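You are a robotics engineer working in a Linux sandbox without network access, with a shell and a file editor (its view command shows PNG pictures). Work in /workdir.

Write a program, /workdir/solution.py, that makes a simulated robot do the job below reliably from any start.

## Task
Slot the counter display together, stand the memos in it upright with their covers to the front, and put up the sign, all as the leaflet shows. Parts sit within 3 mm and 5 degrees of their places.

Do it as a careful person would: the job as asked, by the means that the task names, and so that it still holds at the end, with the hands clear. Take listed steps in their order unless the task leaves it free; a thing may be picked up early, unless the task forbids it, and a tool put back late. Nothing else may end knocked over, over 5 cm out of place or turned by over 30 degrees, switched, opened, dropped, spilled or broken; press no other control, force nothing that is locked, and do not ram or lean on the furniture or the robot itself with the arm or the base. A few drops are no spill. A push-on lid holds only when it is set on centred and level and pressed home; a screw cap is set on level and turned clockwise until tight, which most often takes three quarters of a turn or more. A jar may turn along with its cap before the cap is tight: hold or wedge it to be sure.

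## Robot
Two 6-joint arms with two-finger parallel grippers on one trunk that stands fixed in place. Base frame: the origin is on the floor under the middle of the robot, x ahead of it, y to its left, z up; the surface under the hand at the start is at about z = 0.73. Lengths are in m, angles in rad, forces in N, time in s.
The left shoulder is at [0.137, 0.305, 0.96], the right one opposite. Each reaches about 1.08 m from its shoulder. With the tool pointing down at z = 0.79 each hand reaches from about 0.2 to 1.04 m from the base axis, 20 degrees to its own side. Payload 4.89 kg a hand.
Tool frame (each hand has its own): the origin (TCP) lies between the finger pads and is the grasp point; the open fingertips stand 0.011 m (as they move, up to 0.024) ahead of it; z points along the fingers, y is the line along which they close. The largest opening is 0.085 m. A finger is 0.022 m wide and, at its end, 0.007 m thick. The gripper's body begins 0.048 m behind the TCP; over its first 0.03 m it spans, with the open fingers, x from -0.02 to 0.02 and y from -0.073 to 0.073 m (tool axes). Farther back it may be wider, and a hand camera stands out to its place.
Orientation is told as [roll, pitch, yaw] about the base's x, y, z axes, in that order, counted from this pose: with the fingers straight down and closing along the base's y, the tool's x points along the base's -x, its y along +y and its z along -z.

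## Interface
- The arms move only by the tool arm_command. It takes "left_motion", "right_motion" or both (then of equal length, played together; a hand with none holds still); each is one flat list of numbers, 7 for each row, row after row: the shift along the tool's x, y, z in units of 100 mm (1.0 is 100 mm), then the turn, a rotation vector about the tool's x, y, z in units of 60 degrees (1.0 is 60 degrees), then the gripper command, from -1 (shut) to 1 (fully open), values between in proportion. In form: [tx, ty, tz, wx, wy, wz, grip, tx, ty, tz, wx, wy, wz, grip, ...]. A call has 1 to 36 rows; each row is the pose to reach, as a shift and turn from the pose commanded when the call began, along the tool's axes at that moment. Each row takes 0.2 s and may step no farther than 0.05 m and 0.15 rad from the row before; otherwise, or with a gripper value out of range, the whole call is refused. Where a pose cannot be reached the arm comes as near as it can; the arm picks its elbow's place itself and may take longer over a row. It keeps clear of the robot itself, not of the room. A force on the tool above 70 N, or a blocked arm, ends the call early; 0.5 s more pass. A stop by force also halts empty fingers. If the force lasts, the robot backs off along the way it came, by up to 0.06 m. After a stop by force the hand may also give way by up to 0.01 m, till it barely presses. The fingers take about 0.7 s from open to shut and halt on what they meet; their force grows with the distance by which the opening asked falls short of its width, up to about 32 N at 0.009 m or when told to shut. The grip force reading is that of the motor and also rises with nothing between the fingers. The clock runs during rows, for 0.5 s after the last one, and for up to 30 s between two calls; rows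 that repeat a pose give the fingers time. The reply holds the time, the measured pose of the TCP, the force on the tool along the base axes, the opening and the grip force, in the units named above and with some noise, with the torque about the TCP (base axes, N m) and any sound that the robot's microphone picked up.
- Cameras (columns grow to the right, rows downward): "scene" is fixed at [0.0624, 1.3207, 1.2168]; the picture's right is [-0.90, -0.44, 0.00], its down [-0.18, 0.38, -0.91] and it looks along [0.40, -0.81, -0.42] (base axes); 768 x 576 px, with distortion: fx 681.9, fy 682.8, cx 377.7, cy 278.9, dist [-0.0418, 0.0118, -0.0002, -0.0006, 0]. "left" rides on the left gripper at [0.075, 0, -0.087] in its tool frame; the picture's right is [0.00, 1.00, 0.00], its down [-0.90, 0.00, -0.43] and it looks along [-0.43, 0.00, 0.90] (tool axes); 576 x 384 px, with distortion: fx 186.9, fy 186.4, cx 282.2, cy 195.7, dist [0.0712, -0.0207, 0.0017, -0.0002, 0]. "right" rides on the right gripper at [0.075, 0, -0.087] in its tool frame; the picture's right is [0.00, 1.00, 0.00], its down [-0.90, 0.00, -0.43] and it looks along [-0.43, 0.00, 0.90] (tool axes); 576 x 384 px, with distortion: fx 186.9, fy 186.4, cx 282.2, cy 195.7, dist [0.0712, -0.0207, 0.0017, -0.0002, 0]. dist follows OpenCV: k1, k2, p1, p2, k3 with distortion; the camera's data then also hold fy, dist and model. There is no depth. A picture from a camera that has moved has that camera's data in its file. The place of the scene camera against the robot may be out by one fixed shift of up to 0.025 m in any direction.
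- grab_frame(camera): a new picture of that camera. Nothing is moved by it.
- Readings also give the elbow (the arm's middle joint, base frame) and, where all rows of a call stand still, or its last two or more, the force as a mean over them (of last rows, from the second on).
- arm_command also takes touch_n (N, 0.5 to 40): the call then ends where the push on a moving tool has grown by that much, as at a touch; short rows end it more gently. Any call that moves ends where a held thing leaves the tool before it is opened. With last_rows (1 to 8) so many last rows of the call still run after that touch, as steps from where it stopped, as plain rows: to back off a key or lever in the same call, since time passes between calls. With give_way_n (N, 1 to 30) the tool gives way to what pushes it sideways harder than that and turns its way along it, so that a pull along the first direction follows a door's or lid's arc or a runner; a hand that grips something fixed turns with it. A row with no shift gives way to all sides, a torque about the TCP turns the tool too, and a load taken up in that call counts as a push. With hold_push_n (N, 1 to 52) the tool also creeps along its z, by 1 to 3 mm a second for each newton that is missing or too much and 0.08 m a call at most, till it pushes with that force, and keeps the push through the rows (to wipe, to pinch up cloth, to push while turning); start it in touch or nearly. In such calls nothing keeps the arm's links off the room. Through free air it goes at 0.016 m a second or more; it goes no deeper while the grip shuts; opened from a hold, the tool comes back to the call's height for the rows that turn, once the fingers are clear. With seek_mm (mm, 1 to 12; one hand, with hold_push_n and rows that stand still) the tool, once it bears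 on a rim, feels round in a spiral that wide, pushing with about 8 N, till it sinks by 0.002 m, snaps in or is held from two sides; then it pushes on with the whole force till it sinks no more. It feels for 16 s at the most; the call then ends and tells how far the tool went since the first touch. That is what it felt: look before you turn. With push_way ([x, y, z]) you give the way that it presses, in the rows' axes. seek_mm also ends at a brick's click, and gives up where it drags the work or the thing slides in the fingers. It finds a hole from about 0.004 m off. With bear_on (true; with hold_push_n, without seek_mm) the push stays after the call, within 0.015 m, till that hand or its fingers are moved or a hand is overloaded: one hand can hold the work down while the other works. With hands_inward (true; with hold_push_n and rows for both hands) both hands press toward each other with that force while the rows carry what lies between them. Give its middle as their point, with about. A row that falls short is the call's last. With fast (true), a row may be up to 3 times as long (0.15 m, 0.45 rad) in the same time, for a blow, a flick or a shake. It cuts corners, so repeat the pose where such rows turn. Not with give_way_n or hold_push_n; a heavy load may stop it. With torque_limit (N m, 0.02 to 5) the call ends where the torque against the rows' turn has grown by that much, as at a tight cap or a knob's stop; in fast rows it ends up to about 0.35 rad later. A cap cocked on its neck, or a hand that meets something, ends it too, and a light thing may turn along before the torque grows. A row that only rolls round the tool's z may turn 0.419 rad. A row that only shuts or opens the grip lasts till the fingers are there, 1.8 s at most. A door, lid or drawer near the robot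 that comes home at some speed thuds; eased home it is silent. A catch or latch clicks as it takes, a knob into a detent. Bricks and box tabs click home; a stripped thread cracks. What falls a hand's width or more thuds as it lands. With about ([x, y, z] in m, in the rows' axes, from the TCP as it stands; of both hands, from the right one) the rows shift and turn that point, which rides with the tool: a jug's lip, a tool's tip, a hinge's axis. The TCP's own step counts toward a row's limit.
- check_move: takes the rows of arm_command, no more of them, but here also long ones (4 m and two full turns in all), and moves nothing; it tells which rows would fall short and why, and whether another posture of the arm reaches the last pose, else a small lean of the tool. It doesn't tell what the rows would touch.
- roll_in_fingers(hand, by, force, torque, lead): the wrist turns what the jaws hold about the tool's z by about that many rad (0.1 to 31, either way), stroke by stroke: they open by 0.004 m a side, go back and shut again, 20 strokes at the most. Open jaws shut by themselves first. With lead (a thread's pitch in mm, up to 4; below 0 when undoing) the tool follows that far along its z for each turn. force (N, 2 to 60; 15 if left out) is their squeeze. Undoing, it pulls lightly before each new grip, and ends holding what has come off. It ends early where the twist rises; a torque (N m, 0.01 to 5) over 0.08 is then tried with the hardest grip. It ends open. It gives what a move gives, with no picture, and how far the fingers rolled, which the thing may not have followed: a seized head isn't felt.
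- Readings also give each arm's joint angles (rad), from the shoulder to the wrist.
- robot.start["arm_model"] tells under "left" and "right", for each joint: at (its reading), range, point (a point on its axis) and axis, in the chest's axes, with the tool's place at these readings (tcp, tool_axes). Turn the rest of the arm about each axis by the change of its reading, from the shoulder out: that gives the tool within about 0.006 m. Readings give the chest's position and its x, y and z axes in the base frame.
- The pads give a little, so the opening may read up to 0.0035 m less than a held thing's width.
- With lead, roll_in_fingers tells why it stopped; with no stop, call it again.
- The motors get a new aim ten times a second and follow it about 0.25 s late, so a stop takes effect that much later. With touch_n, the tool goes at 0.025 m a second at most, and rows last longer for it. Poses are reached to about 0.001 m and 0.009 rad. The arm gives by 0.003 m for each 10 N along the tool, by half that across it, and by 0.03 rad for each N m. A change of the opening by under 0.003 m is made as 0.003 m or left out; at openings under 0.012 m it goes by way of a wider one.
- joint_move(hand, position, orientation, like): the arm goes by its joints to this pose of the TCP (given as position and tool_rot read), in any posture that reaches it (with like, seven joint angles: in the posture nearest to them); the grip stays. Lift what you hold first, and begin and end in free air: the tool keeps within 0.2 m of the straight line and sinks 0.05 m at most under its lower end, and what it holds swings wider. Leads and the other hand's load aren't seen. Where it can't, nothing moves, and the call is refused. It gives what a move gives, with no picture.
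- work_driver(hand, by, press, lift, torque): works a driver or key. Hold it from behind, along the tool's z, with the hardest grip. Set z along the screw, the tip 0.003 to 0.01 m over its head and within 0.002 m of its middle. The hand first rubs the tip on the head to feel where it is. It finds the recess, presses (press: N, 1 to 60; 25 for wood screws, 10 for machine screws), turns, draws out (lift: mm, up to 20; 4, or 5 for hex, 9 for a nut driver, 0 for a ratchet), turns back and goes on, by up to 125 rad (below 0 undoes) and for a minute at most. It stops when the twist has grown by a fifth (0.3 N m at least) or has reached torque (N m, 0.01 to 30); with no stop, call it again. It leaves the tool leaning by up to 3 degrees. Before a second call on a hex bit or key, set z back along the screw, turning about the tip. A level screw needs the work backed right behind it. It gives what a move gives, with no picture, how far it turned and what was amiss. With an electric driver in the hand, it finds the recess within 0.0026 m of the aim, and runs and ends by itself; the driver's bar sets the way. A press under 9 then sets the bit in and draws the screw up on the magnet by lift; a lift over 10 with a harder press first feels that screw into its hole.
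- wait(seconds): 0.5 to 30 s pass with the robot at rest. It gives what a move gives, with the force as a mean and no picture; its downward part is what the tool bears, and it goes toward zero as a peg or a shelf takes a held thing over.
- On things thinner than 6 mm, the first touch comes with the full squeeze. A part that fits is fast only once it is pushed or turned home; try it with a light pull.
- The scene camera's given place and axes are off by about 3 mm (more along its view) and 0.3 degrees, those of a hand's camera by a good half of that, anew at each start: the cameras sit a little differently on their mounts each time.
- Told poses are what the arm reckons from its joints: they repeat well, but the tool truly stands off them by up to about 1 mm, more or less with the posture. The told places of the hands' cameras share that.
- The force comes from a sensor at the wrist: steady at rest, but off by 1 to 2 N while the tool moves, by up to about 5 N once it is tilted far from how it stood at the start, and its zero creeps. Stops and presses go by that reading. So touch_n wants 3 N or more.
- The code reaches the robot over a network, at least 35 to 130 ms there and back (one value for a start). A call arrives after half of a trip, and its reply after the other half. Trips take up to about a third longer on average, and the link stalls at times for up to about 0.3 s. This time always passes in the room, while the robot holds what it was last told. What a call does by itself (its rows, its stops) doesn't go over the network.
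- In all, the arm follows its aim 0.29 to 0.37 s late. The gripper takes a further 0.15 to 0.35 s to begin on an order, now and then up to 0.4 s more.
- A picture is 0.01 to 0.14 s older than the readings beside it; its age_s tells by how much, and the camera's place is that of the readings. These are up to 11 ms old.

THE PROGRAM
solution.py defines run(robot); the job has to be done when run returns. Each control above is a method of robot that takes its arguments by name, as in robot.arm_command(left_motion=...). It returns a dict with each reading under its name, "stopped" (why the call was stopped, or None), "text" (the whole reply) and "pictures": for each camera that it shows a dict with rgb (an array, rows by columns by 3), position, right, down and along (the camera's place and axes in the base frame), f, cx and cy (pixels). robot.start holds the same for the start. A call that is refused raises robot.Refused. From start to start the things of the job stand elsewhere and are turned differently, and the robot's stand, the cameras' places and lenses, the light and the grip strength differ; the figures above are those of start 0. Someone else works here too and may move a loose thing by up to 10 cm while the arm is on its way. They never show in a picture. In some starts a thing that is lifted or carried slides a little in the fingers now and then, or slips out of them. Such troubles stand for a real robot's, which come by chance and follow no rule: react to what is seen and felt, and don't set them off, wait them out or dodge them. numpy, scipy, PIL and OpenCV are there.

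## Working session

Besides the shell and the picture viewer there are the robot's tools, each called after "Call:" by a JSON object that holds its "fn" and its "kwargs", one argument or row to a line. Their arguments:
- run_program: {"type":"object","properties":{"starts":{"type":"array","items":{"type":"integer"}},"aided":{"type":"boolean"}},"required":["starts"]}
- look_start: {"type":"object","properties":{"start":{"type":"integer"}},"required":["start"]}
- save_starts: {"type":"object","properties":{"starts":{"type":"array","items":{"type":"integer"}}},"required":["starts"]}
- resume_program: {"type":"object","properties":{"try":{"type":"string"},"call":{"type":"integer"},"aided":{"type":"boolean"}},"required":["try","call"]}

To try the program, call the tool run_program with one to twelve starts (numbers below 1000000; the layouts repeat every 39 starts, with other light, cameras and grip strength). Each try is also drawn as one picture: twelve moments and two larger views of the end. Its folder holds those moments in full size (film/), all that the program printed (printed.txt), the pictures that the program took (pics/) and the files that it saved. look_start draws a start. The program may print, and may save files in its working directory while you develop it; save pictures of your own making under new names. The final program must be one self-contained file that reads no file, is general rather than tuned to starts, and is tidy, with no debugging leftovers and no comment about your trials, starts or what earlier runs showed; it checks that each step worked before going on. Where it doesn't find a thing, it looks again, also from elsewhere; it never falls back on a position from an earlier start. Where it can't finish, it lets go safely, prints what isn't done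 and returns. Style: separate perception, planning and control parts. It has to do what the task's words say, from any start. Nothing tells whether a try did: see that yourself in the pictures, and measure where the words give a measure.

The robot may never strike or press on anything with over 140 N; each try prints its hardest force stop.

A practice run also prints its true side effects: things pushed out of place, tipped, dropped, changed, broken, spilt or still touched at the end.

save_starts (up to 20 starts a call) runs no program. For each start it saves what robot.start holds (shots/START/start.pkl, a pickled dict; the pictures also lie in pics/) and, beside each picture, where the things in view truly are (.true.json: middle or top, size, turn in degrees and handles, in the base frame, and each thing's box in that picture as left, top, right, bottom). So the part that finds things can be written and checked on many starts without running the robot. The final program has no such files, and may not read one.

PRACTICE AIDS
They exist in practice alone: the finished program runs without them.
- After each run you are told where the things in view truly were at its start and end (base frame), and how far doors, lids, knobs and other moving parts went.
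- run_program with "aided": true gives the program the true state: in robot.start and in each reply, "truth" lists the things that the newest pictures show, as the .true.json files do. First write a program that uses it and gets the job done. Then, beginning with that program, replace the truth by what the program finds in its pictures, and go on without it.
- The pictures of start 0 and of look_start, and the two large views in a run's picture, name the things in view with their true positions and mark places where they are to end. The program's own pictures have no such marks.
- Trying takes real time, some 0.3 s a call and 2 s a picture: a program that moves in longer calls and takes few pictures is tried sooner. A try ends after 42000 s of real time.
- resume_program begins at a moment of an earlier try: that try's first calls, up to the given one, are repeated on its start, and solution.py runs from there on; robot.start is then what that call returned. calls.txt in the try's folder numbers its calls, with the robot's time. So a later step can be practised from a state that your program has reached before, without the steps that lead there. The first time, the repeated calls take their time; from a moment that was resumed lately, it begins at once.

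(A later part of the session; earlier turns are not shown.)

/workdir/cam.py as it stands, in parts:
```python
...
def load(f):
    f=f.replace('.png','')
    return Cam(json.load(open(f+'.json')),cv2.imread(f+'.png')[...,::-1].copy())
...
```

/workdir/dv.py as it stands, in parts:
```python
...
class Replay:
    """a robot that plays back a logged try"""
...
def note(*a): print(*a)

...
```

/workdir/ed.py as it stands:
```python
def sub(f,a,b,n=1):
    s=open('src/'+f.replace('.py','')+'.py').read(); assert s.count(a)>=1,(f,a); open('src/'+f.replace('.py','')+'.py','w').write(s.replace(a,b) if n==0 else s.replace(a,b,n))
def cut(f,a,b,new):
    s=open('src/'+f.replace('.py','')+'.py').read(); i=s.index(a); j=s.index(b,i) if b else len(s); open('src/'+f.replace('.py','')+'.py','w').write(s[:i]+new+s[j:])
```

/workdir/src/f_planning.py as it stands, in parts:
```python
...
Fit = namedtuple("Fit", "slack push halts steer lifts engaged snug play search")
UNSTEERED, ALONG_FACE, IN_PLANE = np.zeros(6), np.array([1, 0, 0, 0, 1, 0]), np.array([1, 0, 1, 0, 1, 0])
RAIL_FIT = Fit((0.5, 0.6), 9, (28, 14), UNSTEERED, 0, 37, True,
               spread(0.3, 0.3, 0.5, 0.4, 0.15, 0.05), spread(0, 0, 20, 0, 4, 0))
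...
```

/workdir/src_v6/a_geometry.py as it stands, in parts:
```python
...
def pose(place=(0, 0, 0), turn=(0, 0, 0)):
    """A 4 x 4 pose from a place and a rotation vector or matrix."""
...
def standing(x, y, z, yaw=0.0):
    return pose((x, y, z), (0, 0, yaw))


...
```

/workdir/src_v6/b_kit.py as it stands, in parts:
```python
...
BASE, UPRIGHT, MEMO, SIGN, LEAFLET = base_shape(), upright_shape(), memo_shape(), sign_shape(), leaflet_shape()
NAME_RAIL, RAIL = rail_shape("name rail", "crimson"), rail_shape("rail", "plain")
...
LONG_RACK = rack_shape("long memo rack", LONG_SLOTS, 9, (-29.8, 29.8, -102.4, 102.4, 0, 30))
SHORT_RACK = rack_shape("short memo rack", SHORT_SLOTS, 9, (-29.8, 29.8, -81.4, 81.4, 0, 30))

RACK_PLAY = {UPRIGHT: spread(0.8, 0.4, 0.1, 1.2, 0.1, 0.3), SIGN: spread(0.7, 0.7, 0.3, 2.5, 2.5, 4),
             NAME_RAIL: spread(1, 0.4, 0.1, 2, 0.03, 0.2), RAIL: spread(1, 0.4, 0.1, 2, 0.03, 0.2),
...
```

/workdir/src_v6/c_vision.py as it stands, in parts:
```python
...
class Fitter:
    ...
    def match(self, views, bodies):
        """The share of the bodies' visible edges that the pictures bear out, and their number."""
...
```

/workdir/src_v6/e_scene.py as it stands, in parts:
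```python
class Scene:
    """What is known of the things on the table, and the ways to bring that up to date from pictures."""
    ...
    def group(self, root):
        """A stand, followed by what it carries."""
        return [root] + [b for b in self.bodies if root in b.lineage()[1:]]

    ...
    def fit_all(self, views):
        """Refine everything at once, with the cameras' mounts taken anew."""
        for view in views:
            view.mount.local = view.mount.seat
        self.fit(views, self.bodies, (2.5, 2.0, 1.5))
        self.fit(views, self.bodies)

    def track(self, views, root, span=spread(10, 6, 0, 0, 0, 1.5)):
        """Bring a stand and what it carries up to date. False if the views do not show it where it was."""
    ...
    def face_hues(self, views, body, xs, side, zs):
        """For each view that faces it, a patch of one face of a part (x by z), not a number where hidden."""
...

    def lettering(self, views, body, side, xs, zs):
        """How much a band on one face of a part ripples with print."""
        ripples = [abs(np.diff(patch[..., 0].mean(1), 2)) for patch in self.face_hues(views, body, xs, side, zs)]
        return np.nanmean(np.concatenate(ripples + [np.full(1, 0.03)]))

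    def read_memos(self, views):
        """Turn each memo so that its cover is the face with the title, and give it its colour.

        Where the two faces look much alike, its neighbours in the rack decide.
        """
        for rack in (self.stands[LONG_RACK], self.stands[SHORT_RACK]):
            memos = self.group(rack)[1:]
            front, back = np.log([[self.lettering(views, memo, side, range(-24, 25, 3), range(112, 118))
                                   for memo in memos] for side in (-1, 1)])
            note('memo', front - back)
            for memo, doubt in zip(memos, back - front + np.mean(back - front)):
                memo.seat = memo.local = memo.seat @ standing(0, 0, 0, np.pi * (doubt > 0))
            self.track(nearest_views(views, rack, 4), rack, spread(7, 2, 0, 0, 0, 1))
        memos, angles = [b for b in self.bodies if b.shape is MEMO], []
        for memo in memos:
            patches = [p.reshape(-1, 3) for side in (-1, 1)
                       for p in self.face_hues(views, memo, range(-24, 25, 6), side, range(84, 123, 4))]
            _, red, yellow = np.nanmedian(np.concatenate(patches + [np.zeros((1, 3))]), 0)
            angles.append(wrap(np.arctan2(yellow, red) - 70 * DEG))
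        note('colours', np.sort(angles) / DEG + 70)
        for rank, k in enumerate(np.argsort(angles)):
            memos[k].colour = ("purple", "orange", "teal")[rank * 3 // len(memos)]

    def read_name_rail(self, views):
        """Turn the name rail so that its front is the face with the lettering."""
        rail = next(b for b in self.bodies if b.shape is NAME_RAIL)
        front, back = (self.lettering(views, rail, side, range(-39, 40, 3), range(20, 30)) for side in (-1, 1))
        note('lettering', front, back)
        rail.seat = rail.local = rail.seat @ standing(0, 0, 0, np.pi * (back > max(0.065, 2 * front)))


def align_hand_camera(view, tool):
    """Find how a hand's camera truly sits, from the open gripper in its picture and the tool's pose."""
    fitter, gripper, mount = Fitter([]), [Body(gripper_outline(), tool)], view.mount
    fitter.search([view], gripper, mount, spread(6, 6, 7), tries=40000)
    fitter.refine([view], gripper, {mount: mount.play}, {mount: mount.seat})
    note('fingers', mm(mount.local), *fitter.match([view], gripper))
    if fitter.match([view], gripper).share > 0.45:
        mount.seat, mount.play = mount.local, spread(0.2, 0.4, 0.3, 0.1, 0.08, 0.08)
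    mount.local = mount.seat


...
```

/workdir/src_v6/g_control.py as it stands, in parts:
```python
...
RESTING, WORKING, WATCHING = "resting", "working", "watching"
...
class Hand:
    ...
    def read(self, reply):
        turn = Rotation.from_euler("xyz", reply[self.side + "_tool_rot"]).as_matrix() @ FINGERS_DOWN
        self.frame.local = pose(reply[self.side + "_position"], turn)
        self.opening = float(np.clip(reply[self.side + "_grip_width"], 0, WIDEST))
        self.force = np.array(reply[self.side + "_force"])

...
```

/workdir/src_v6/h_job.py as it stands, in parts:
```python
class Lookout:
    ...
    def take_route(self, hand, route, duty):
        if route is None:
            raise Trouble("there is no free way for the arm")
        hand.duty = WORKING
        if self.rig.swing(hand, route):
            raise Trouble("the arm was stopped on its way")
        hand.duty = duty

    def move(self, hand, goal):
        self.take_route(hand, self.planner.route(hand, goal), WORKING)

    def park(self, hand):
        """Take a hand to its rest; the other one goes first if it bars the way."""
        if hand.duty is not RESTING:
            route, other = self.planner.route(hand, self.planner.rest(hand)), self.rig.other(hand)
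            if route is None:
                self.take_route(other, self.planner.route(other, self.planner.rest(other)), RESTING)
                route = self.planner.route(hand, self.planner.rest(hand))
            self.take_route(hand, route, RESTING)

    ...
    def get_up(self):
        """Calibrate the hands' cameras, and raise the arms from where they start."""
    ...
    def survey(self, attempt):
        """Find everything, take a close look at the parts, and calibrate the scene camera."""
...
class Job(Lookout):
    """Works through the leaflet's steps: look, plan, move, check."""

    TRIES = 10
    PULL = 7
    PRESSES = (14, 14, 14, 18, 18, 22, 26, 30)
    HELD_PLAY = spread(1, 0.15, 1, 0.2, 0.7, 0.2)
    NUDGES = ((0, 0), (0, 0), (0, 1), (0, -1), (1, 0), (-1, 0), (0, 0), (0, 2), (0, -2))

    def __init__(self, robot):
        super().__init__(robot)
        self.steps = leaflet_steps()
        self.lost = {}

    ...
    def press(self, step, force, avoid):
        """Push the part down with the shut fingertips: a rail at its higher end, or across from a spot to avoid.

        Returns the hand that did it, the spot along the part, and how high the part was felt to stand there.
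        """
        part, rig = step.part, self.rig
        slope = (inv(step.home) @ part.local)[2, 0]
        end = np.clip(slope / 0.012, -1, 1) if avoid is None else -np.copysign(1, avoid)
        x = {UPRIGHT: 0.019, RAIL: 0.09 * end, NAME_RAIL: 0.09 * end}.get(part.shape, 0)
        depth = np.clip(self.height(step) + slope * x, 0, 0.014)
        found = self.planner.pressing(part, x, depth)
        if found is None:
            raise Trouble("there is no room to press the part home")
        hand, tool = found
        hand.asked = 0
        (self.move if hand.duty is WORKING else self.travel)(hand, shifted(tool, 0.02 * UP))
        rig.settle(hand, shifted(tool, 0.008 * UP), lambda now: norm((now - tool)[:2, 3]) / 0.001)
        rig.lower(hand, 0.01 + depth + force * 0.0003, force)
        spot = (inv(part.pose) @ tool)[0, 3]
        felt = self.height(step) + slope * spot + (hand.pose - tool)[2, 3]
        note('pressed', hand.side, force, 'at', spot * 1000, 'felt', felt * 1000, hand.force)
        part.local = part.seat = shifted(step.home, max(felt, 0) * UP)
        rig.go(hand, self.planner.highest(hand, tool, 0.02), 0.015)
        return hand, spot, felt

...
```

```bash
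cd /workdir && cat nn.sh ev.sh; sed -n 1,80p dv.py; sh nn.sh 017_start249 760 900 'track|stands|STATE|settle' 170 | head -70
```

```text
#!/bin/sh
# nn.sh folder from to : compact notes between two call numbers
awk -v a=$2 -v b=$3 '{n=substr($1,2)+0} n>=a && n<=b' runs/$1/notes.txt | grep -v -E "\] (${4:-track|settle|place|memo|stands|lean|held|stopped})" | sed 's/stopped in row.*tool/touch/; s/  */ /g; s/\[ /[/g' | cut -c1-${5:-150}
#!/bin/sh
# ev.sh folder start-regex count [keep-regex] : events after the first line that matches
awk -v p="$2" '$0~p{f=1} f' runs/$1/notes.txt | grep -E "${4:-slid|aimed|==|pressed|sits|TROUBLE|DROP|handover|lifted|lost}" | sed 's/  */ /g; s/\[ /[/g' | cut -c1-${W:-115} | head -$3
"""offline helpers"""
import glob,json,os,pickle,sys
import numpy as np,cv2
for f in sorted(glob.glob('/workdir/src/[a-z]_*.py')): exec(compile(open(f).read(),f,'exec'))
np.set_printoptions(precision=2,suppress=True,linewidth=170)
CAM_NOM=pose([0.075,0,-0.087],np.array([[0,1,0],[-0.9026,0,-0.4304],[-0.4304,0,0.9026]]).T)
def loadpic(f):
    f=f.replace('.png',''); d=json.load(open(f+'.json')); d['rgb']=cv2.imread(f+'.png')[...,::-1].copy(); return d
def mkview(f,mount,opening=0.085):
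    v=View(loadpic(f),mount,Boxes())
    if 'scene' not in f: v.robot_boxes=gripper_boxes(opening,False).at(v.told@inv(CAM_NOM)).grown(0.001)
    return v
def draw(view,fitter,bodies,scale=3,crop=True,gain=1.0,pad=15):
    im=cv2.resize(np.clip(view.rgb[...,::-1]*float(gain),0,255).astype(np.uint8),None,fx=scale,fy=scale,interpolation=cv2.INTER_CUBIC); px=[]
    for t in fitter.traces([view],bodies):
        t.look(2); o,w=t.nearest(0.8); px.append(t.pixels)
        for p,ww in zip(t.pixels,w):
            q=(p+0.5)*scale-0.5
            cv2.circle(im,(int(q[0]*16),int(q[1]*16)),14,(0,255,0) if ww>0.4 else (255,0,255),-1,cv2.LINE_AA,4)
    if crop and px:
        px=np.concatenate(px); a=np.maximum(px.min(0)-pad,0).astype(int)*scale; b=(px.max(0)+pad).astype(int)*scale
        im=im[int(a[1]):int(b[1]),int(a[0]):int(b[0])]
    return im
def tile(ims,out,W=1800):
    rows=[];cur=[];w=0
    for im in ims:
        if w+im.shape[1]>W and cur: rows.append(cur);cur=[];w=0
        cur.append(im[:,:W]);w+=im.shape[1]
    rows.append(cur); R=[]
    for r in rows:
        h=max(i.shape[0] for i in r); x=np.hstack([cv2.copyMakeBorder(i,0,h-i.shape[0],0,0,0) for i in r]); R.append(cv2.copyMakeBorder(x,0,0,0,W-x.shape[1],0))
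    cv2.imwrite(out,np.vstack(R),[1,90])
def mm(T): t=twist(T); return np.r_[t[:3]*1000,t[3:]/DEG]
def filled(rack):
    L=[]
    for sh,T in RACK_SEATS[rack.shape]:
        b=Body(sh,T,rack); b.seat=T; L.append(b)
    return L

class Replay:
    """a robot that plays back a logged try"""
    class Refused(Exception): pass
    def __init__(s,folder):
        s.folder=folder; s.log=pickle.load(open(folder+'/log.pkl','rb')); s.k=0
        s.files=[f for f in sorted(glob.glob(folder+'/pics/*.png'),key=lambda f:int(f.split('/')[-1].split('_')[0])) if '/000_' not in f]; s.index={}
        n=0
        for k,(name,kw,r) in enumerate(s.log):
            if name=='grab_frame': s.index[k]=s.files[n] if n<len(s.files) else None; n+=1
        s.start=s.fill(0)
    def fill(s,k):
        r=dict(s.log[k][2])
        if r.get('pictures'): r['pictures']={c:{**p,'rgb':cv2.imread(s.index[k] if k else f'{s.folder}/pics/000_{c}.png')[...,::-1].copy()} for c,p in r['pictures'].items()}
        return r
    def __getattr__(s,name):
        def call(**kw):
            s.k+=1
            if s.k>=len(s.log): raise EOFError
            assert s.log[s.k][0]==name,(s.k,name,s.log[s.k][0])
            return s.fill(s.k)
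        return call

def logged_views(folder,first=0,last=10**9):
    """all views of a logged try: list of (call, camera, View), and the rig"""
    rp=Replay(folder); rig=Rig(rp); out=[]; H={h.side:h for h in rig.hands}
    for k,(name,kw,r) in enumerate(rp.log):
        if k>last: break
        if 'left_position' in r:
            for h in rig.hands: h.read(r)
        if r.get('pictures') and k>=first:
            for c,p in rp.fill(k)['pictures'].items(): out.append((k,c,rig.view(H.get(c),p)))
    return out,rig
def onplane(v,px,z):
    K=np.array([[v.focal[0],0,v.centre[0]],[0,v.focal[1],v.centre[1]],[0,0,1]])
    d=v.pose[:3,:3]@np.r_[cv2.undistortPoints(np.array([[px]],float),K,v.dist)[0,0],1]; return v.pose[:3,3]+d*(z-v.pose[2,3])/d[2]
def truth_world(i):
    """approximate poses (x,y,yaw) of base and racks from the truth of shots/i (short rack: 3 of its memos only)"""
    from tr import things
    T=things(i%39); W={}
    def of(n): return [t for t in T if t['name']==n]
    def st(c,yaw): return standing(c[0],c[1],.73,yaw*DEG)
[762] locate memo 0.79 0.75 [0.03 0.02 -0.28 -0.01 0.1 -0. ] 0.83/21 0.76/76 0.81/72
[762] held 0.44 [-0.23 0.01 0. 0.06 0.12 0. ]
[762] slid -4.00 [-0.45 -0.25 0.01 0. 0.23 -0.17] [-0.1 0.5 0.8] 0.44
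[767] locate memo 0.84 0.80 0.80 0.76 0.55 0.76 [-0.04 0.07 0. 0.03 0.02 -0.01] 0.87/49 0.82/91 0.85/91
[767] sits memo 0.84 [-0.31 0.08 -0.05] 0.15 [0.26 0.26 -0.34]
[767] == purple memo of row 3 right [-1.04 0. 128.66 0. 148. 0. ]
[773] lean [0.01 -0.68 0. -0.25 -0. 0.34]
[776] gripped 8.10 [-0.3 -1.2 2.3] [-0.36 0.13 -0.06 -0.04 0.03 -0.25]
[778] lifted [-0.6 -1. 0.7] 0.72 174 0.72 175
[780] watcher [-0.89 190.12 201.64]
[784] locate memo 0.40 0.38 [0.31 -0.14 -0.48 -0.12 -0.1 0.23] 0.64/86 0.18/94 0.40/108
[784] locate memo 0.40 0.38 0.12 0.09 0.13 0.25 0.26 0.33 0.23 0.31 0.19 0.21 0.14 0.12 [0.26 -0.09 -0.03 0. -0.11 -0.05] 0.63/86 0.18/94 0.40/108
[784] held 0.94 [0.45 -0.01 -0.02 -0.06 -0.27 -0.04]
[785] stopped touch got [-0.3 0.5 0.1]
[785] TROUBLE purple memo of row 3 the part met something over its seat
[788] watcher [-49.3 182.4 201.71]
[792] locate memo 0.40 0.38 [-0.1 -0.06 -0.24 0.03 0.3 0.08] 0.62/83 0.16/93 0.43/107
[792] locate memo 0.40 0.39 0.16 0.12 0.14 0.14 0.27 0.29 0.24 0.33 0.18 0.23 0.15 0.12 [-0.03 -0.02 -0.08 -0.03 0.05 0.08] 0.63/84 0.16/93 0.43/107
[792] held 0.88 [-0.07 0.01 0.01 0.02 -0.01 0. ]
[793] stopped touch got [0.2 0.6 0.2]
[793] TROUBLE purple memo of row 3 the part met something over its seat
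[796] watcher [-0.98 190.51 201.68]
[800] locate memo 0.41 0.38 [0.31 -0.07 -0.52 0.03 0.4 0.09] 0.61/83 0.21/94 0.42/108
[800] locate memo 0.41 0.39 0.13 0.10 0.15 0.26 0.27 0.30 0.23 0.33 0.19 0.23 0.16 0.17 [0.06 -0.03 -0.25 -0.02 -0. 0.03] 0.62/83 0.20/94 0.43/108
[800] held 1.65 [-0.15 -0. -0.18 -0.01 0.06 0.03]
[801] stopped touch got [-0.2 0.3 0.2]
[801] TROUBLE purple memo of row 3 the part met something over its seat
[804] watcher [-0.77 189.58 201.36]
[808] locate memo 0.40 0.37 [-0.05 0.06 -0.18 -0.07 0.5 -0.02] 0.61/85 0.21/94 0.41/108
[808] locate memo 0.40 0.37 0.12 0.09 0.18 0.19 0.25 0.28 0.22 0.30 0.17 0.22 0.13 0.16 [-0.05 0.03 0.06 0.03 0.06 -0.04] 0.61/85 0.22/94 0.41/108
[808] held 1.27 [-0.01 0.01 0.01 0.01 -0.1 -0.03]
[809] stopped touch got [0.4 0.8 -0.6]
[809] TROUBLE purple memo of row 3 the part met something over its seat
[812] watcher [-0.95 190.41 201.3 ]
[816] locate memo 0.37 0.38 [3.73 0.23 -2.46 0.28 0. -0.39] 0.58/88 0.29/93 0.40/108
[816] locate memo 0.43 0.43 0.09 0.11 0.15 0.24 0.25 0.29 0.26 0.54 0.18 0.23 0.13 0.14 [-7.96 0.28 -0.68 -0.22 9.85 0.34] 0.61/74 0.55/92 0.70/93
[816] held 20.71 [-0.66 0.04 0.28 0.25 0.74 0.13]
[816] TROUBLE purple memo of row 3 the part cannot be brought to its seat as it is held
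[820] watcher [8.78 -190.11 170.3 ]
[825] locate memo 0.63 0.64 [0.36 -0.05 -8.48 -0.01 0.22 0.46] 0.64/81 0.68/94 0.75/45
[825] held 8.68 [0.2 -0. -0. 0.08 0.04 -0.01]
[829] locate memo 0.69 0.77 [0.22 0.12 -10.4 -0.15 -0.17 0.27] 0.65/90 0.92/125 0.85/42
[829] held 10.54 [-0.02 -0. 0.26 0.07 0.05 -0.12]
[832] aimed (-1, 0) [0.56 0.71 0.96 0.16 -0.01 -0.14]
[833] stopped touch got [0. -1.4 1.5]
[836] locate memo 0.77 0.74 [0.11 0. -0.11 -0.04 -0.04 0.24] 0.63/89 0.83/124 0.89/41
[836] held 0.28 [-0.02 -0. 0.22 0.02 0. -0.06]
[836] TROUBLE purple memo of row 3 the part does not go back into its rack
[840] TROUBLE purple memo of row 3 the memo has left the fingers
[840] DROP memo [636.85 -112.81 979.53 6.75 18.75 -119.97]
[847] locate memo 0.14 -0.78 [0.57 0.05 0.07 0.35 0.01 -0.17] 0.06/113 0.08/114 0.26/143
[852] locate memo 0.29 0.25 0.25 0.21 0.13 0.22 [-0.91 -0.39 1.73 -1.61 -0.16 -0.59] 0.01/11 0.31/94 0.30/92
[852] sits memo 0.29 [-1.08 1.39 1.71] 1.96 [-1.61 -0.16 -0.59]
[852] TROUBLE purple memo of row 3 the part is not to be found
[859] locate memo 0.15 -0.78 [0.94 -0. 0.07 0.28 0.02 -0.07] 0.07/114 0.08/114 0.27/143
[864] locate memo 0.26 -0.69 0.22 -0.73 0.13 0.30 [-0.05 8.11 1.8 5.04 0.13 -0.35] 0.03/12 0.35/112 0.45/114
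[864] sits memo 0.30 [0.07 2.53 1.56] 2.26 [5.04 0.13 -0.35]
[864] TROUBLE purple memo of row 3 the part is not to be found
[871] locate memo 0.15 -0.76 [0.95 0.13 0.08 0.34 0.02 0.15] 0.08/114 0.07/114 0.27/143
[876] locate memo 0.26 -0.68 0.22 -0.72 0.12 0.26 [-0.17 7.55 1.68 4.78 0.11 -0.26] 0.01/11 0.28/110 0.43/111
[876] sits memo 0.26 [-0.06 2.25 1.46] 2.11 [4.78 0.11 -0.26]
[876] TROUBLE purple memo of row 3 the part is not to be found
[877] real 2194.95 cpu 135.50
```

```bash
cd /workdir && sh nn.sh 017_start266 280 400 'track|stands|STATE|settle|locate' 150 | head -60
```

```text
[280] held 0.83 [-0.03 -0. 0.04 -0.01 0. -0.01]
[280] slid 8.00 [-0.11 0.28 8.04 0.26 0.74 0.11] [1.7 0.7 4.2] 0.83
[285] sits name rail 0.79 [-0.04 0.21 8.14] 10.26 [0.22 0.84 0.08]
[288] pressed right 14 at -81.42 felt -0.47 [-2.6 -0.4 14.3]
[292] sits name rail 0.75 [0.04 0.02 0.08] 0.22 [-0.51 0.05 0.05]
[292] == rail 1 left [-4.61 0. 46.35 171.19 -0. 55.62]
[298] lean [-0.01 -0.09 0. 0.11 -0. -0.11]
[301] gripped 4.20 [0.5 -0.7 0. ] [-0.26 -0.61 -0.87 0.13 0.21 -0.02]
[303] lifted [0.2 -0.9 -1. ] 0.62 328 0.26 325
[304] watcher [42.85 -242.67 147.53]
[308] held 1.31 [0.03 0.04 -0.07 0.31 0.03 0.05]
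[312] held 0.53 [-0.08 0.01 0.01 0.22 0.01 -0.01]
[313] aimed (0, 0) [-0.17 -0. 0.34 0.28 -0.24 -0.14]
[317] held 5.17 [-0.08 0.02 -0.05 0.19 0.02 -0.01]
[317] slid 28.00 [0.63 0.96 28.33 0.39 -2.46 -0.27] [-0.4 0.6 0.7] 5.17
[322] sits rail 0.67 [-0.64 0.93 28.35] 34.68 [0.65 -2.5 -0.36]
[327] pressed right 14 at 88.00 felt 12.10 [-0.3 -0.6 2.2]
[328] watcher [-105.16 -150.07 203.85]
[332] sits rail 0.64 [0.86 0.71 16.36] 24.10 [2.51 3.03 -0.23]
[332] TROUBLE rail 1 there is no free way for the arm
[337] sits rail 0.69 [0.71 0.8 16.3 ] 23.68 [2.88 2.87 -0.35]
[337] TROUBLE rail 1 there is no free way for the arm
[342] sits rail 0.69 [0.72 0.81 16.35] 23.68 [2.89 2.85 -0.39]
[345] stopped touch got [1.3 1.3 3.8]
[345] pressed right 14 at -71.13 felt 15.90 [1.3 1.3 3.8]
[349] sits rail 0.67 [0.39 1.1 14.92] 18.47 [3.2 1.35 -0.27]
[352] stopped touch got [2.6 0. 3.5]
[352] pressed right 14 at -71.13 felt 14.83 [2.6 0. 3.5]
[356] sits rail 0.63 [0.4 1.16 12.31] 19.12 [2.61 2.65 -0.23]
[360] stopped touch got [1.4 0.5 4.2]
[360] pressed right 14 at -82.13 felt 15.29 [1.4 0.5 4.2]
[364] sits rail 0.64 [0.62 1.25 11.64] 18.58 [2.69 2.7 -0.23]
[364] TROUBLE rail 1 there is no free way for the arm
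[369] sits rail 0.67 [0.52 1.25 11.59] 19.04 [2.85 2.9 -0.32]
[369] TROUBLE rail 1 there is no free way for the arm
[374] sits rail 0.67 [0.51 1.2 11.64] 19.15 [2.95 2.92 -0.35]
[374] TROUBLE rail 1 there is no free way for the arm
[379] sits rail 0.67 [0.53 1.15 11.62] 19.00 [2.99 2.87 -0.37]
[379] TROUBLE rail 1 there is no free way for the arm
[384] sits rail 0.67 [0.48 1.15 11.64] 18.96 [3.03 2.84 -0.39]
[384] TROUBLE rail 1 there is no free way for the arm
[389] sits rail 0.66 [0.48 1.1 11.73] 18.99 [3.12 2.82 -0.42]
[389] TROUBLE rail 1 there is no free way for the arm
[394] sits rail 0.66 [0.47 1.11 11.77] 18.92 [3.11 2.77 -0.44]
[394] TROUBLE rail 1 there is no free way for the arm
[399] sits rail 0.66 [0.57 1.07 11.75] 18.81 [3.11 2.74 -0.45]
[399] TROUBLE rail 1 there is no free way for the arm
```

```bash
cd /workdir && cat > e_tmp.py <<'EOF'
from ed import *
# 4. route: clear the other hand out of the way
cut('h_job','    def move(self, hand, goal):','    def park(self','''    def move(self, hand, goal):
        """Take a hand to a pose. The other one stays where it is, unless it is empty and bars the way."""
        route, other = self.planner.route(hand, goal), self.rig.other(hand)
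        if route is None and not other.load:
            self.park(other)
            route = self.planner.route(hand, goal)
        self.take_route(hand, route, WORKING)

''')
sub('h_job','PRESSES = (14, 14, 14, 18, 18, 22, 26, 30)','PRESSES = (14, 14, 18, 22, 22, 26, 30, 30)')
sub('h_job','RAIL: 0.09 * end, NAME_RAIL: 0.09 * end','RAIL: 0.1 * end, NAME_RAIL: 0.1 * end')
# 5. steer rails along their length
sub('f_planning','UNSTEERED, ALONG_FACE, IN_PLANE = np.zeros(6), np.array([1, 0, 0, 0, 1, 0]), np.array([1, 0, 1, 0, 1, 0])',
 'UNSTEERED, LENGTHWISE, ALONG_FACE, IN_PLANE = np.array([[0, 0, 0, 0, 0, 0], [1, 0, 0, 0, 0, 0],\n                                                        [1, 0, 0, 0, 1, 0], [1, 0, 1, 0, 1, 0]])')
sub('f_planning','RAIL_FIT = Fit((0.5, 0.6), 9, (28, 14), UNSTEERED','RAIL_FIT = Fit((0.5, 0.6), 9, (28, 14), LENGTHWISE')
EOF
python3 e_tmp.py; grep -n "lifted" runs/017_start*/notes.txt | awk '{print $1, $(NF-3), $(NF-2), $(NF-1), $NF, $(NF-1)/$(NF-3)}' | sort -k6 -n | head -12
python3 - <<'EOF'
import glob,re,collections,numpy as np
S=collections.defaultdict(list)
for f in glob.glob('/workdir/runs/017_start*/notes.txt'):
    L=open(f).read().split('\n')
    for a,b in zip(L,L[1:]):
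        m=re.match(r'\[\d+\] locate (\w+(?: rail)?) ([-\d. ]+)\[',a)
        if m and len(m[2].split())==2 and ('held' in b or 'locate' in b): S[m[1]].append(max(map(float,m[2].split())))
for k,v in S.items(): print(k,len(v),np.percentile(v,[0,2,5,10,25,50]).round(2))
EOF
```

```text
runs/017_start249/notes.txt:258:[333] 0.66 343 0.19 366 0.287879
runs/017_start266/notes.txt:237:[303] 0.62 328 0.26 325 0.419355
runs/017_start235/notes.txt:285:[372] 0.75 264 0.41 268 0.546667
runs/017_start270/notes.txt:213:[279] 0.60 351 0.33 381 0.55
runs/017_start270/notes.txt:286:[371] 0.55 274 0.33 290 0.6
runs/017_start268/notes.txt:295:[380] 0.67 328 0.41 333 0.61194
runs/017_start251/notes.txt:246:[326] 0.66 339 0.41 346 0.621212
runs/017_start255/notes.txt:284:[345] 0.70 243 0.45 238 0.642857
runs/017_start235/notes.txt:652:[804] 0.80 82 0.53 33 0.6625
runs/017_start268/notes.txt:331:[422] 0.73 276 0.49 272 0.671233
runs/017_start263/notes.txt:163:[214] 0.78 368 0.56 360 0.717949
runs/017_start270/notes.txt:322:[417] 0.57 271 0.42 279 0.736842
upright 295 [0.63 0.65 0.66 0.67 0.7  0.73]
name rail 55 [0.67 0.67 0.68 0.7  0.73 0.75]
rail 155 [0.51 0.55 0.56 0.59 0.65 0.7 ]
memo 507 [0.38 0.66 0.7  0.73 0.76 0.79]
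sign 36 [0.67 0.69 0.7  0.71 0.72 0.75]
```

```bash
cd /workdir && sed -n 80,140p dv.py; cat t38.py; cat t11.py
```

```text
    def st(c,yaw): return standing(c[0],c[1],.73,yaw*DEG)
    b=of('display base')[0]; W[BASE]=st(b['centre'],b['yaw'])
    u=of('slotted upright'); W[UPRIGHT_RACK]=st(np.mean([t['centre'] for t in u],0),u[0]['yaw']+90)
    n=of('name rail')[0]; W[RAIL_RACK]=st(np.mean([t['centre'] for t in [n]+of('slotted rail')],0),n['yaw'])
    m=of('pocket memo'); g=[[m[0]]]
    for it in range(3):
        for t in m:
            for o in g[0]:
                d=carry(inv(st(o['centre'],o['yaw'])),t['centre'])
                if t not in g[0] and abs(d[0])<.004 and abs(o['yaw']-t['yaw'])<2: g[0].append(t)
    g.append([t for t in m if t not in g[0]]); g.sort(key=len)
    for sh,L in zip((SHORT_RACK,LONG_RACK),g):
        F=st(L[0]['centre'],L[0]['yaw']); y=carry(inv(F),[t['centre'] for t in L])[:,1]
        W[sh]=F@pose((0,(y.min()+y.max())/2 if sh is LONG_RACK else y.min()+.063,0))
    return W

def note(*a): print(*a)

def restored(folder,call):
    """a Job in the state that a logged try had at a call (no robot behind it)"""
    exec(open('/workdir/state.py').read(),globals()); rp=Replay('runs/'+folder); job=Job(rp); rp.k=call
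    st=pickle.load(open('runs/'+folder+'/states.pkl','rb'))
    if call not in st: sys.exit(str(sorted(st)))
    r=next(rp.log[k][2] for k in range(call,-1,-1) if 'left_position' in rp.log[k][2])
    for h in job.rig.hands: h.read(r)
    _restore(job,st[call]); return job

def view_at(job,k,firm=True,old=False):
    rig=job.rig; rp=rig.robot
    r=next(rp.log[j][2] for j in range(k,-1,-1) if 'left_position' in rp.log[j][2])
    for h in rig.hands: h.read(r)
    (c,p),=rp.fill(k)['pictures'].items()
    if old: p['cx']+=.5; p['cy']+=.5
    return rig.view({h.side:h for h in rig.hands}.get(c),p,firm and c!='scene')
import glob,re,sys
def nums(s): return [float(x) for x in re.findall(r'-?\d+\.?\d*',s)]
for f in sorted(glob.glob('runs/%s_start*/notes.txt'%sys.argv[1])):
    cur=None; rows=[]
    for l in open(f):
        w=l.split()
        if len(w)<2: continue
        if w[1]=='==':
            cur=[l.split('== ')[1].split(' [')[0].replace('name rail','rail 0').replace('rail ','').replace(' left','L').replace(' right','R')+'@%d'%nums(l.split(' [')[1])[0]] if 'rail' in l else None
            if cur: rows.append(cur)
        elif cur:
            if w[1]=='aimed': cur.append('a%.1f'%nums(l.split(')')[1])[0])
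            if w[1]=='slid': v=nums(l.split('slid')[1]); cur.append('%.0f(%.1f%s)'%(v[3],v[1],',%.0f°'%v[5] if abs(v[5])>.7 else ''))
            if w[1]=='pressed': cur.append('p%.0f'%nums(l.split('felt')[1])[0])
            if w[1]=='sits': cur.append('s%.1f'%nums(l.split('[')[2])[0])
    print(f[14:17],' | '.join(' '.join(r) for r in rows)[:420])
"""replay the survey of logged tries with the current sources"""
from dv import *
import dv
for f in sys.argv[1:]:
    out=[]; dv.note=lambda *a: out.append(a) if a[0] in("found","fingers",'mounts','scene camera','memo','lettering','lost') or 'rack' in a[0] or a[0] in('base','leaflet') else None
    rp=Replay('runs/'+f); job=Job(rp)
    try: job.get_up(); job.survey(0)
    except Exception as e: print('EXC',repr(e))
    print(f)
    for a in out:
        if a[0]!='memo': print('  ',*[('%.2f'%x if isinstance(x,float) else x) for x in a])
```

```bash
cd /workdir && cat > e_tmp.py <<'EOF'
from ed import *
cut('e_scene','    def lettering(self','    def read_memos','''    def lettering(self, views, body, side):
        """How much lighter the line of a part's title is, on one of its faces, than the ground over and under it."""
        xs, zs = TITLES[body.shape]
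        ridges = [patch[..., 0] @ (-0.5, 1, -0.5) for patch in self.face_hues(views, body, xs, side, zs)]
        return np.nanmean(np.concatenate(ridges + [np.full(1, 0.07)]))

    def backwards(self, views, body):
        """How much more a part's back looks like its front than its front does."""
        return self.lettering(views, body, 1) - self.lettering(views, body, -1)

''')
cut('e_scene','            front, back = np.log([[','            self.track(nearest','''            doubts = [self.backwards(views, memo) for memo in memos]
            note('memo', np.array(doubts))
            for memo, doubt in zip(memos, doubts + np.mean(doubts)):
                memo.seat = memo.local = memo.seat @ standing(0, 0, 0, np.pi * (doubt > 0))
''')
cut('e_scene','        front, back = (self.lettering(views, rail','\n\ndef align_hand','''        note('lettering', self.lettering(views, rail, -1), self.lettering(views, rail, 1))
        rail.seat = rail.local = rail.seat @ standing(0, 0, 0, np.pi * (self.backwards(views, rail) > 0.1))
''')
sub('b_kit','RACK_PLAY = {','TITLES = {MEMO: (range(-18, 25, 3), (110, 116, 122)), NAME_RAIL: (range(-36, 37, 3), (14, 25, 36))}\nRACK_PLAY = {')
EOF
python3 e_tmp.py
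cat > t40.py <<'EOF'
from dv import *
import dv
orig=Scene.read_name_rail
def hook(self,views):
    rail=next(b for b in self.bodies if b.shape is NAME_RAIL)
    for side in (-1,1):
        P=[p[...,0] for p in self.face_hues(views,rail,range(-36,37,3),side,range(12,40,2))]
        print('  ',side,len(P),np.nanmean(np.concatenate(P),0) if P else None)
    orig(self,views)
Scene.read_name_rail=hook
for f in sys.argv[1:]:
    out=[]; dv.note=lambda *a: out.append(a) if a[0] in('memo','lettering','lost') else None
    rp=Replay('runs/'+f); job=Job(rp); print(f)
    try: job.get_up(); job.survey(0)
    except Exception as e: print('EXC',repr(e))
    for a in out: print('  ',*[('%.2f'%x if isinstance(x,float) else x) for x in a])
EOF
ls runs | grep 017_ | head -6 | xargs python3 t40.py > o1.txt 2>&1 &
ls runs | grep 017_ | tail -6 | xargs python3 t40.py > o2.txt 2>&1; wait; cat o1.txt o2.txt
```

```text
/workdir/t40.py:8: RuntimeWarning: Mean of empty slice
  print('  ',side,len(P),np.nanmean(np.concatenate(P),0) if P else None)
017_start235
   -1 9 [  nan   nan -0.94 -0.9  -0.74 -0.5  -0.34 -0.28 -0.24 -0.23 -0.29 -0.54 -0.72 -0.74]
   1 1 [  nan   nan -1.19 -1.19 -1.18 -1.16 -1.15 -1.14 -1.14 -1.14 -1.14 -1.11 -1.03 -0.86]
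   memo [-0.02 -0.02 -0.12 -0.11 -0.14]
   memo [ 0.   -0.07 -0.08 -0.04]
   lettering 0.07 0.07
017_start241
   -1 9 [  nan   nan -1.05 -1.04 -0.96 -0.77 -0.54 -0.43 -0.38 -0.35 -0.35 -0.5  -0.73 -0.82]
   1 0 None
   memo [-0.   -0.04 -0.09 -0.14 -0.09]
   memo [-0.24 -0.25 -0.22 -0.33]
   lettering 0.07 0.07
017_start246
   -1 9 [  nan   nan -0.79 -0.72 -0.57 -0.34 -0.19 -0.14 -0.11 -0.12 -0.18 -0.4  -0.61 -0.64]
   1 1 [  nan   nan -1.39 -1.39 -1.37 -1.35 -1.33 -1.31 -1.29 -1.28 -1.28 -1.25 -1.12 -0.91]
   memo [0.26 0.24 0.26 0.22 0.11]
   memo [-0.28 -0.21 -0.18 -0.27]
   lettering 0.07 0.07
017_start249
   -1 9 [  nan   nan -0.82 -0.81 -0.74 -0.49 -0.28 -0.21 -0.16 -0.13 -0.15 -0.36 -0.59 -0.63]
   1 1 [  nan   nan -1.36 -1.33 -1.31 -1.3  -1.29 -1.27 -1.25 -1.24 -1.24 -1.25 -1.21 -1.01]
   memo [-0.1  -0.1  -0.21 -0.18 -0.3 ]
   memo [0.22 0.18 0.19 0.25]
   lettering 0.07 0.07
017_start250
   -1 8 [  nan   nan -0.81 -0.81 -0.74 -0.56 -0.3  -0.13 -0.1  -0.08 -0.11 -0.24 -0.51 -0.65]
   1 1 [  nan   nan -1.15 -1.15 -1.15 -1.15 -1.16 -1.17 -1.16 -1.14 -1.1  -0.89 -0.67 -0.55]
   memo [-0.18 -0.27 -0.08 -0.08 -0.12]
   memo [ 0.   -0.12 -0.14 -0.16]
   lettering 0.07 0.07
017_start251
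   -1 8 [  nan   nan -0.89 -0.84 -0.78 -0.58 -0.34 -0.27 -0.26 -0.29 -0.31 -0.52 -0.71 -0.73]
   1 1 [  nan   nan -1.33 -1.31 -1.3  -1.29 -1.27 -1.25 -1.23 -1.23 -1.24 -1.19 -1.02 -0.76]
   memo [-0.04 -0.03 -0.09 -0.12 -0.14]
   memo [-0.32 -0.27 -0.18 -0.25]
   lettering 0.07 0.07
/workdir/t40.py:8: RuntimeWarning: Mean of empty slice
  print('  ',side,len(P),np.nanmean(np.concatenate(P),0) if P else None)
017_start254
   -1 9 [  nan   nan -0.78 -0.84 -0.83 -0.7  -0.43 -0.24 -0.16 -0.12 -0.08 -0.14 -0.37 -0.54]
   1 1 [  nan   nan -1.29 -1.27 -1.25 -1.22 -1.21 -1.19 -1.17 -1.16 -1.15 -1.15 -1.09 -0.91]
   memo [ 0.   -0.19 -0.23 -0.19 -0.28]
   memo [0.15 0.22 0.21 0.21]
   lettering 0.07 0.07
017_start255
   -1 9 [  nan   nan -0.98 -0.86 -0.63 -0.45 -0.31 -0.27 -0.23 -0.25 -0.44 -0.63 -0.79 -0.71]
   1 1 [  nan   nan -1.02 -1.03 -1.03 -1.04 -1.04 -1.04 -1.04 -1.03 -1.01 -0.97 -0.9  -0.81]
   memo [-0.06  0.01 -0.12 -0.07 -0.13]
   memo [-0.01 -0.12 -0.13 -0.1 ]
   lettering 0.07 0.07
017_start263
   -1 9 [  nan   nan -0.76 -0.65 -0.5  -0.34 -0.22 -0.15 -0.12 -0.12 -0.2  -0.36 -0.51 -0.57]
   1 1 [  nan   nan -1.26 -1.25 -1.23 -1.22 -1.2  -1.19 -1.17 -1.16 -1.16 -1.14 -1.04 -0.81]
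   memo [0.23 0.11 0.09 0.06 0.03]
   memo [-0.41 -0.33 -0.31 -0.37]
   lettering 0.07 0.07
017_start266
   -1 9 [  nan   nan -0.99 -0.96 -0.85 -0.54 -0.33 -0.29 -0.24 -0.22 -0.24 -0.52 -0.74 -0.78]
   1 1 [  nan   nan -1.18 -1.17 -1.14 -1.11 -1.09 -1.08 -1.07 -1.06 -1.05 -1.07 -1.07 -0.96]
   memo [-0.01 -0.08 -0.11 -0.06 -0.11]
   memo [0.22 0.15 0.17 0.08]
   lettering 0.07 0.07
017_start268
   -1 9 [  nan   nan -0.76 -0.82 -0.74 -0.55 -0.37 -0.24 -0.18 -0.14 -0.15 -0.25 -0.43 -0.58]
   1 1 [  nan   nan -1.38 -1.39 -1.37 -1.35 -1.34 -1.32 -1.29 -1.27 -1.26 -1.26 -1.25 -1.16]
   memo [ 0.3   0.25  0.21  0.08 -0.06]
   memo [0.26 0.22 0.17 0.21]
   lettering 0.07 0.07
017_start270
   -1 8 [  nan   nan -0.67 -0.76 -0.77 -0.69 -0.47 -0.28 -0.14 -0.08 -0.07 -0.13 -0.33 -0.47]
   1 1 [  nan   nan -1.34 -1.32 -1.3  -1.29 -1.26 -1.24 -1.21 -1.2  -1.2  -1.15 -0.98 -0.7 ]
   memo [-0.05 -0.4  -0.3  -0.21 -0.2 ]
   memo [-0.08 -0.04  0.04  0.21]
   lettering 0.07 0.07
```

```bash
cd /workdir && cat t36.py; cat > t41.py <<'EOF'
import pickle,numpy as np,cv2,warnings
warnings.simplefilter('ignore')
D=pickle.load(open('memo_faces.pkl','rb'))
ims=[]
for col in ('orange','teal','purple'):
  for side in (-1,1):
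    P=np.array([p[...,0] for run,i,c,k,scene,s,p,facing,res in D if c==col and s==side and not scene],float)
    m=np.nanmean(P-np.nanmedian(P[:,20:70,90:125],axis=(1,2))[:,None,None],0)
    ims.append(cv2.resize(np.nan_to_num(np.clip(128+m*200,0,255)).astype(np.uint8).T[::-1],None,fx=3,fy=3))
cv2.imwrite('v/a.jpg',np.hstack(ims))
EOF
python3 t41.py
```

```text
import pickle,numpy as np,cv2
from dv import tile
D=pickle.load(open('memo_faces.pkl','rb')); rng=np.random.default_rng(1); ims=[]
for side in (-1,1):
    P=np.array([d[6] for d in D if d[5]==side],np.float32)
    P=P-np.nanmedian(P[:,26:66,88:106].reshape(len(P),-1,3),1)[:,None,None]
    for A in (np.nanmean(P[...,0],0)*200+100, np.nanmean(abs(P[:,:,2:,0]-P[:,:,:-2,0]),0)*1000):
        ims.append(cv2.resize(cv2.cvtColor(np.nan_to_num(A).clip(0,255).astype(np.uint8).T[::-1],cv2.COLOR_GRAY2BGR),None,fx=4,fy=4,interpolation=cv2.INTER_NEAREST))
for k in rng.choice(len(D),48):
    d=D[k]; A=d[6][...,0].astype(np.float32); A=A-np.nanmedian(A); im=cv2.resize(cv2.cvtColor(np.nan_to_num(A*150+110).clip(0,255).astype(np.uint8).T[::-1][:60],cv2.COLOR_GRAY2BGR),None,fx=2,fy=2)
    cv2.putText(im,'%d %.1f %.1f'%(d[5],d[7],d[8]),(2,115),0,.4,(0,0,255),1); ims.append(im)
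tile(ims,'v/a.jpg',W=1560)
```

View /workdir/v/a.jpg

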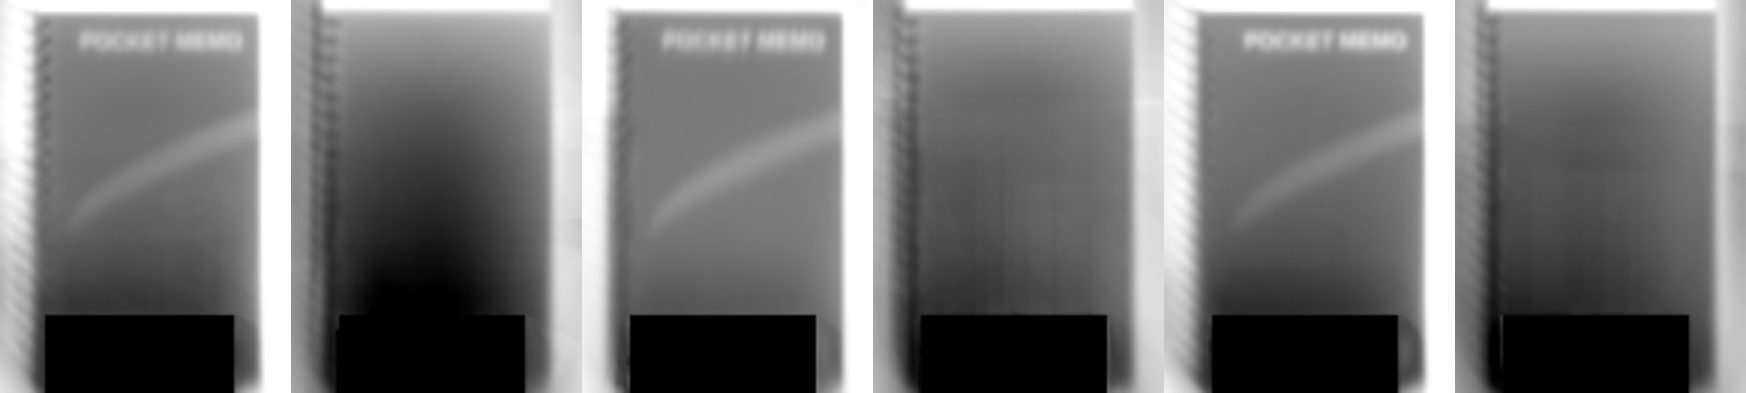

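```bash
cd /workdir && cat > e_tmp.py <<'EOF'
from ed import *
cut('e_scene','    def lettering(self','    def backwards','''    def lettering(self, views, body, side):
        """How much lighter the line of a part's title is, on one of its faces, than the ground over and under it."""
        (xs, zs, aside), total, count = TITLES[body.shape], 0.04, 1
        for patch in self.face_hues(views, body, xs, side, zs):
            lines = patch[np.isfinite(patch).all((1, 2)), :, 0]
            light = lines.sum(0)
            total += (light[aside:-aside] - np.maximum(light[:-2 * aside], light[2 * aside:])).max().clip(0)
            count += len(lines)
        return total / count

''')
sub('b_kit','TITLES = {MEMO: (range(-18, 25, 3), (110, 116, 122)), NAME_RAIL: (range(-36, 37, 3), (14, 25, 36))}',
 'TITLES = {MEMO: (range(-20, 21, 2), range(106, 127), 5), NAME_RAIL: (range(-36, 37, 3), range(18, 40), 8)}')
EOF
python3 e_tmp.py
cat > t40.py <<'EOF'
from dv import *
import dv
orig=Scene.read_memos
def show(self,views):
    for rack in (self.stands[LONG_RACK], self.stands[SHORT_RACK]):
        print('   ',*[np.array([self.lettering(views,m,s) for m in self.group(rack)[1:]]) for s in (-1,1)])
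def hook(self,views):
    show(self,views); keep={b:b.local for b in self.bodies}
    self.fit_all(views); show(self,views)
    for b,T in keep.items(): b.local=T
    orig(self,views)
Scene.read_memos=hook
for f in sys.argv[1:]:
    out=[]; dv.note=lambda *a: out.append(a) if a[0] in('lettering','lost') else None
    rp=Replay('runs/'+f); job=Job(rp); print(f)
    try: job.get_up(); job.survey(0)
    except Exception as e: print('EXC',repr(e))
    for a in out: print('  ',*[('%.2f'%x if isinstance(x,float) else x) for x in a])
EOF
ls runs | grep 017_ | head -6 | xargs python3 t40.py > o1.txt 2>&1 &
ls runs | grep 017_ | tail -6 | xargs python3 t40.py > o2.txt 2>&1; wait; cat o1.txt o2.txt
```

```text
017_start235
    [0.1  0.14 0.19 0.16 0.27] [0. 0. 0. 0. 0.]
    [0.32 0.22 0.2  0.25] [0. 0. 0. 0.]
    [0.09 0.13 0.19 0.16 0.27] [0.   0.   0.   0.   0.01]
    [0.31 0.22 0.2  0.25] [0. 0. 0. 0.]
   lettering 0.4839743 0.0015384615
017_start241
    [0.17 0.26 0.26 0.23 0.19] [0.   0.   0.   0.   0.01]
    [0.24 0.2  0.2  0.28] [0. 0. 0. 0.]
    [0.19 0.28 0.29 0.24 0.2 ] [0.   0.   0.   0.   0.01]
    [0.24 0.21 0.2  0.28] [0. 0. 0. 0.]
   lettering 0.47227955 0.04
017_start246
    [0. 0. 0. 0. 0.] [0.28 0.2  0.25 0.22 0.16]
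    [0.26 0.18 0.14 0.23] [0. 0. 0. 0.]
    [0. 0. 0. 0. 0.] [0.28 0.2  0.25 0.22 0.16]
    [0.25 0.17 0.13 0.24] [0. 0. 0. 0.]
   lettering 0.45189077 0.0015384615
017_start249
    [0.18 0.24 0.24 0.2  0.29] [0.   0.   0.   0.   0.01]
    [0. 0. 0. 0.] [0.26 0.18 0.19 0.23]
    [0.19 0.25 0.26 0.2  0.29] [0.   0.   0.   0.   0.01]
    [0. 0. 0. 0.] [0.25 0.18 0.19 0.23]
   lettering 0.48887253 0.0015384615
017_start250
    [0.15 0.28 0.13 0.14 0.29] [0. 0. 0. 0. 0.]
    [0.24 0.21 0.16 0.25] [0.   0.   0.   0.04]
    [0.14 0.25 0.2  0.17 0.3 ] [0. 0. 0. 0. 0.]
    [0.23 0.21 0.17 0.25] [0.   0.   0.   0.04]
   lettering 0.5330047 0.0015384615
017_start251
    [0.14 0.24 0.28 0.22 0.31] [0.   0.03 0.02 0.   0.  ]
    [0.29 0.21 0.13 0.22] [0. 0. 0. 0.]
    [0.19 0.26 0.27 0.22 0.32] [0.   0.02 0.02 0.   0.  ]
    [0.29 0.22 0.14 0.21] [0. 0. 0. 0.]
   lettering 0.4876183 0.0015384615
017_start254
    [0.12 0.21 0.2  0.16 0.26] [0. 0. 0. 0. 0.]
    [0. 0. 0. 0.] [0.14 0.23 0.22 0.24]
    [0.14 0.24 0.24 0.19 0.29] [0.   0.   0.   0.   0.01]
    [0. 0. 0. 0.] [0.14 0.23 0.22 0.23]
   lettering 0.44276538 0.0015384615
017_start255
    [0.03 0.2  0.28 0.22 0.28] [0.   0.   0.   0.04 0.04]
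    [0.21 0.18 0.16 0.2 ] [0.   0.   0.   0.04]
    [0.03 0.26 0.28 0.22 0.29] [0.   0.   0.   0.04 0.04]
    [0.22 0.17 0.17 0.21] [0.   0.   0.   0.04]
   lettering 0.5122101 0.0015384615
017_start263
    [0. 0. 0. 0. 0.] [0.3  0.16 0.15 0.17 0.  ]
    [0.35 0.28 0.26 0.3 ] [0. 0. 0. 0.]
    [0. 0. 0. 0. 0.] [0.31 0.16 0.16 0.17 0.  ]
    [0.33 0.27 0.27 0.31] [0. 0. 0. 0.]
   lettering 0.3725414 0.0015384615
017_start266
    [0.19 0.26 0.27 0.14 0.26] [0. 0. 0. 0. 0.]
    [0. 0. 0. 0.] [0.26 0.14 0.18 0.24]
    [0.2  0.26 0.27 0.14 0.27] [0. 0. 0. 0. 0.]
    [0. 0. 0. 0.] [0.25 0.14 0.18 0.22]
   lettering 0.5448437 0.006655217
017_start268
    [0. 0. 0. 0. 0.] [0.27 0.2  0.2  0.11 0.  ]
    [0. 0. 0. 0.] [0.24 0.17 0.1  0.17]
    [0. 0. 0. 0. 0.] [0.26 0.2  0.21 0.11 0.  ]
    [0.01 0.   0.   0.  ] [0.24 0.17 0.1  0.17]
   lettering 0.4245441 0.0015384615
017_start270
    [0.17 0.31 0.28 0.2  0.25] [0.   0.   0.01 0.   0.01]
    [0.18 0.18 0.15 0.  ] [0.   0.   0.   0.01]
    [0.19 0.3  0.29 0.2  0.3 ] [0.   0.01 0.01 0.   0.01]
    [0.26 0.2  0.16 0.  ] [0.   0.   0.   0.01]
   lettering 0.48147762 0.0015384615
```

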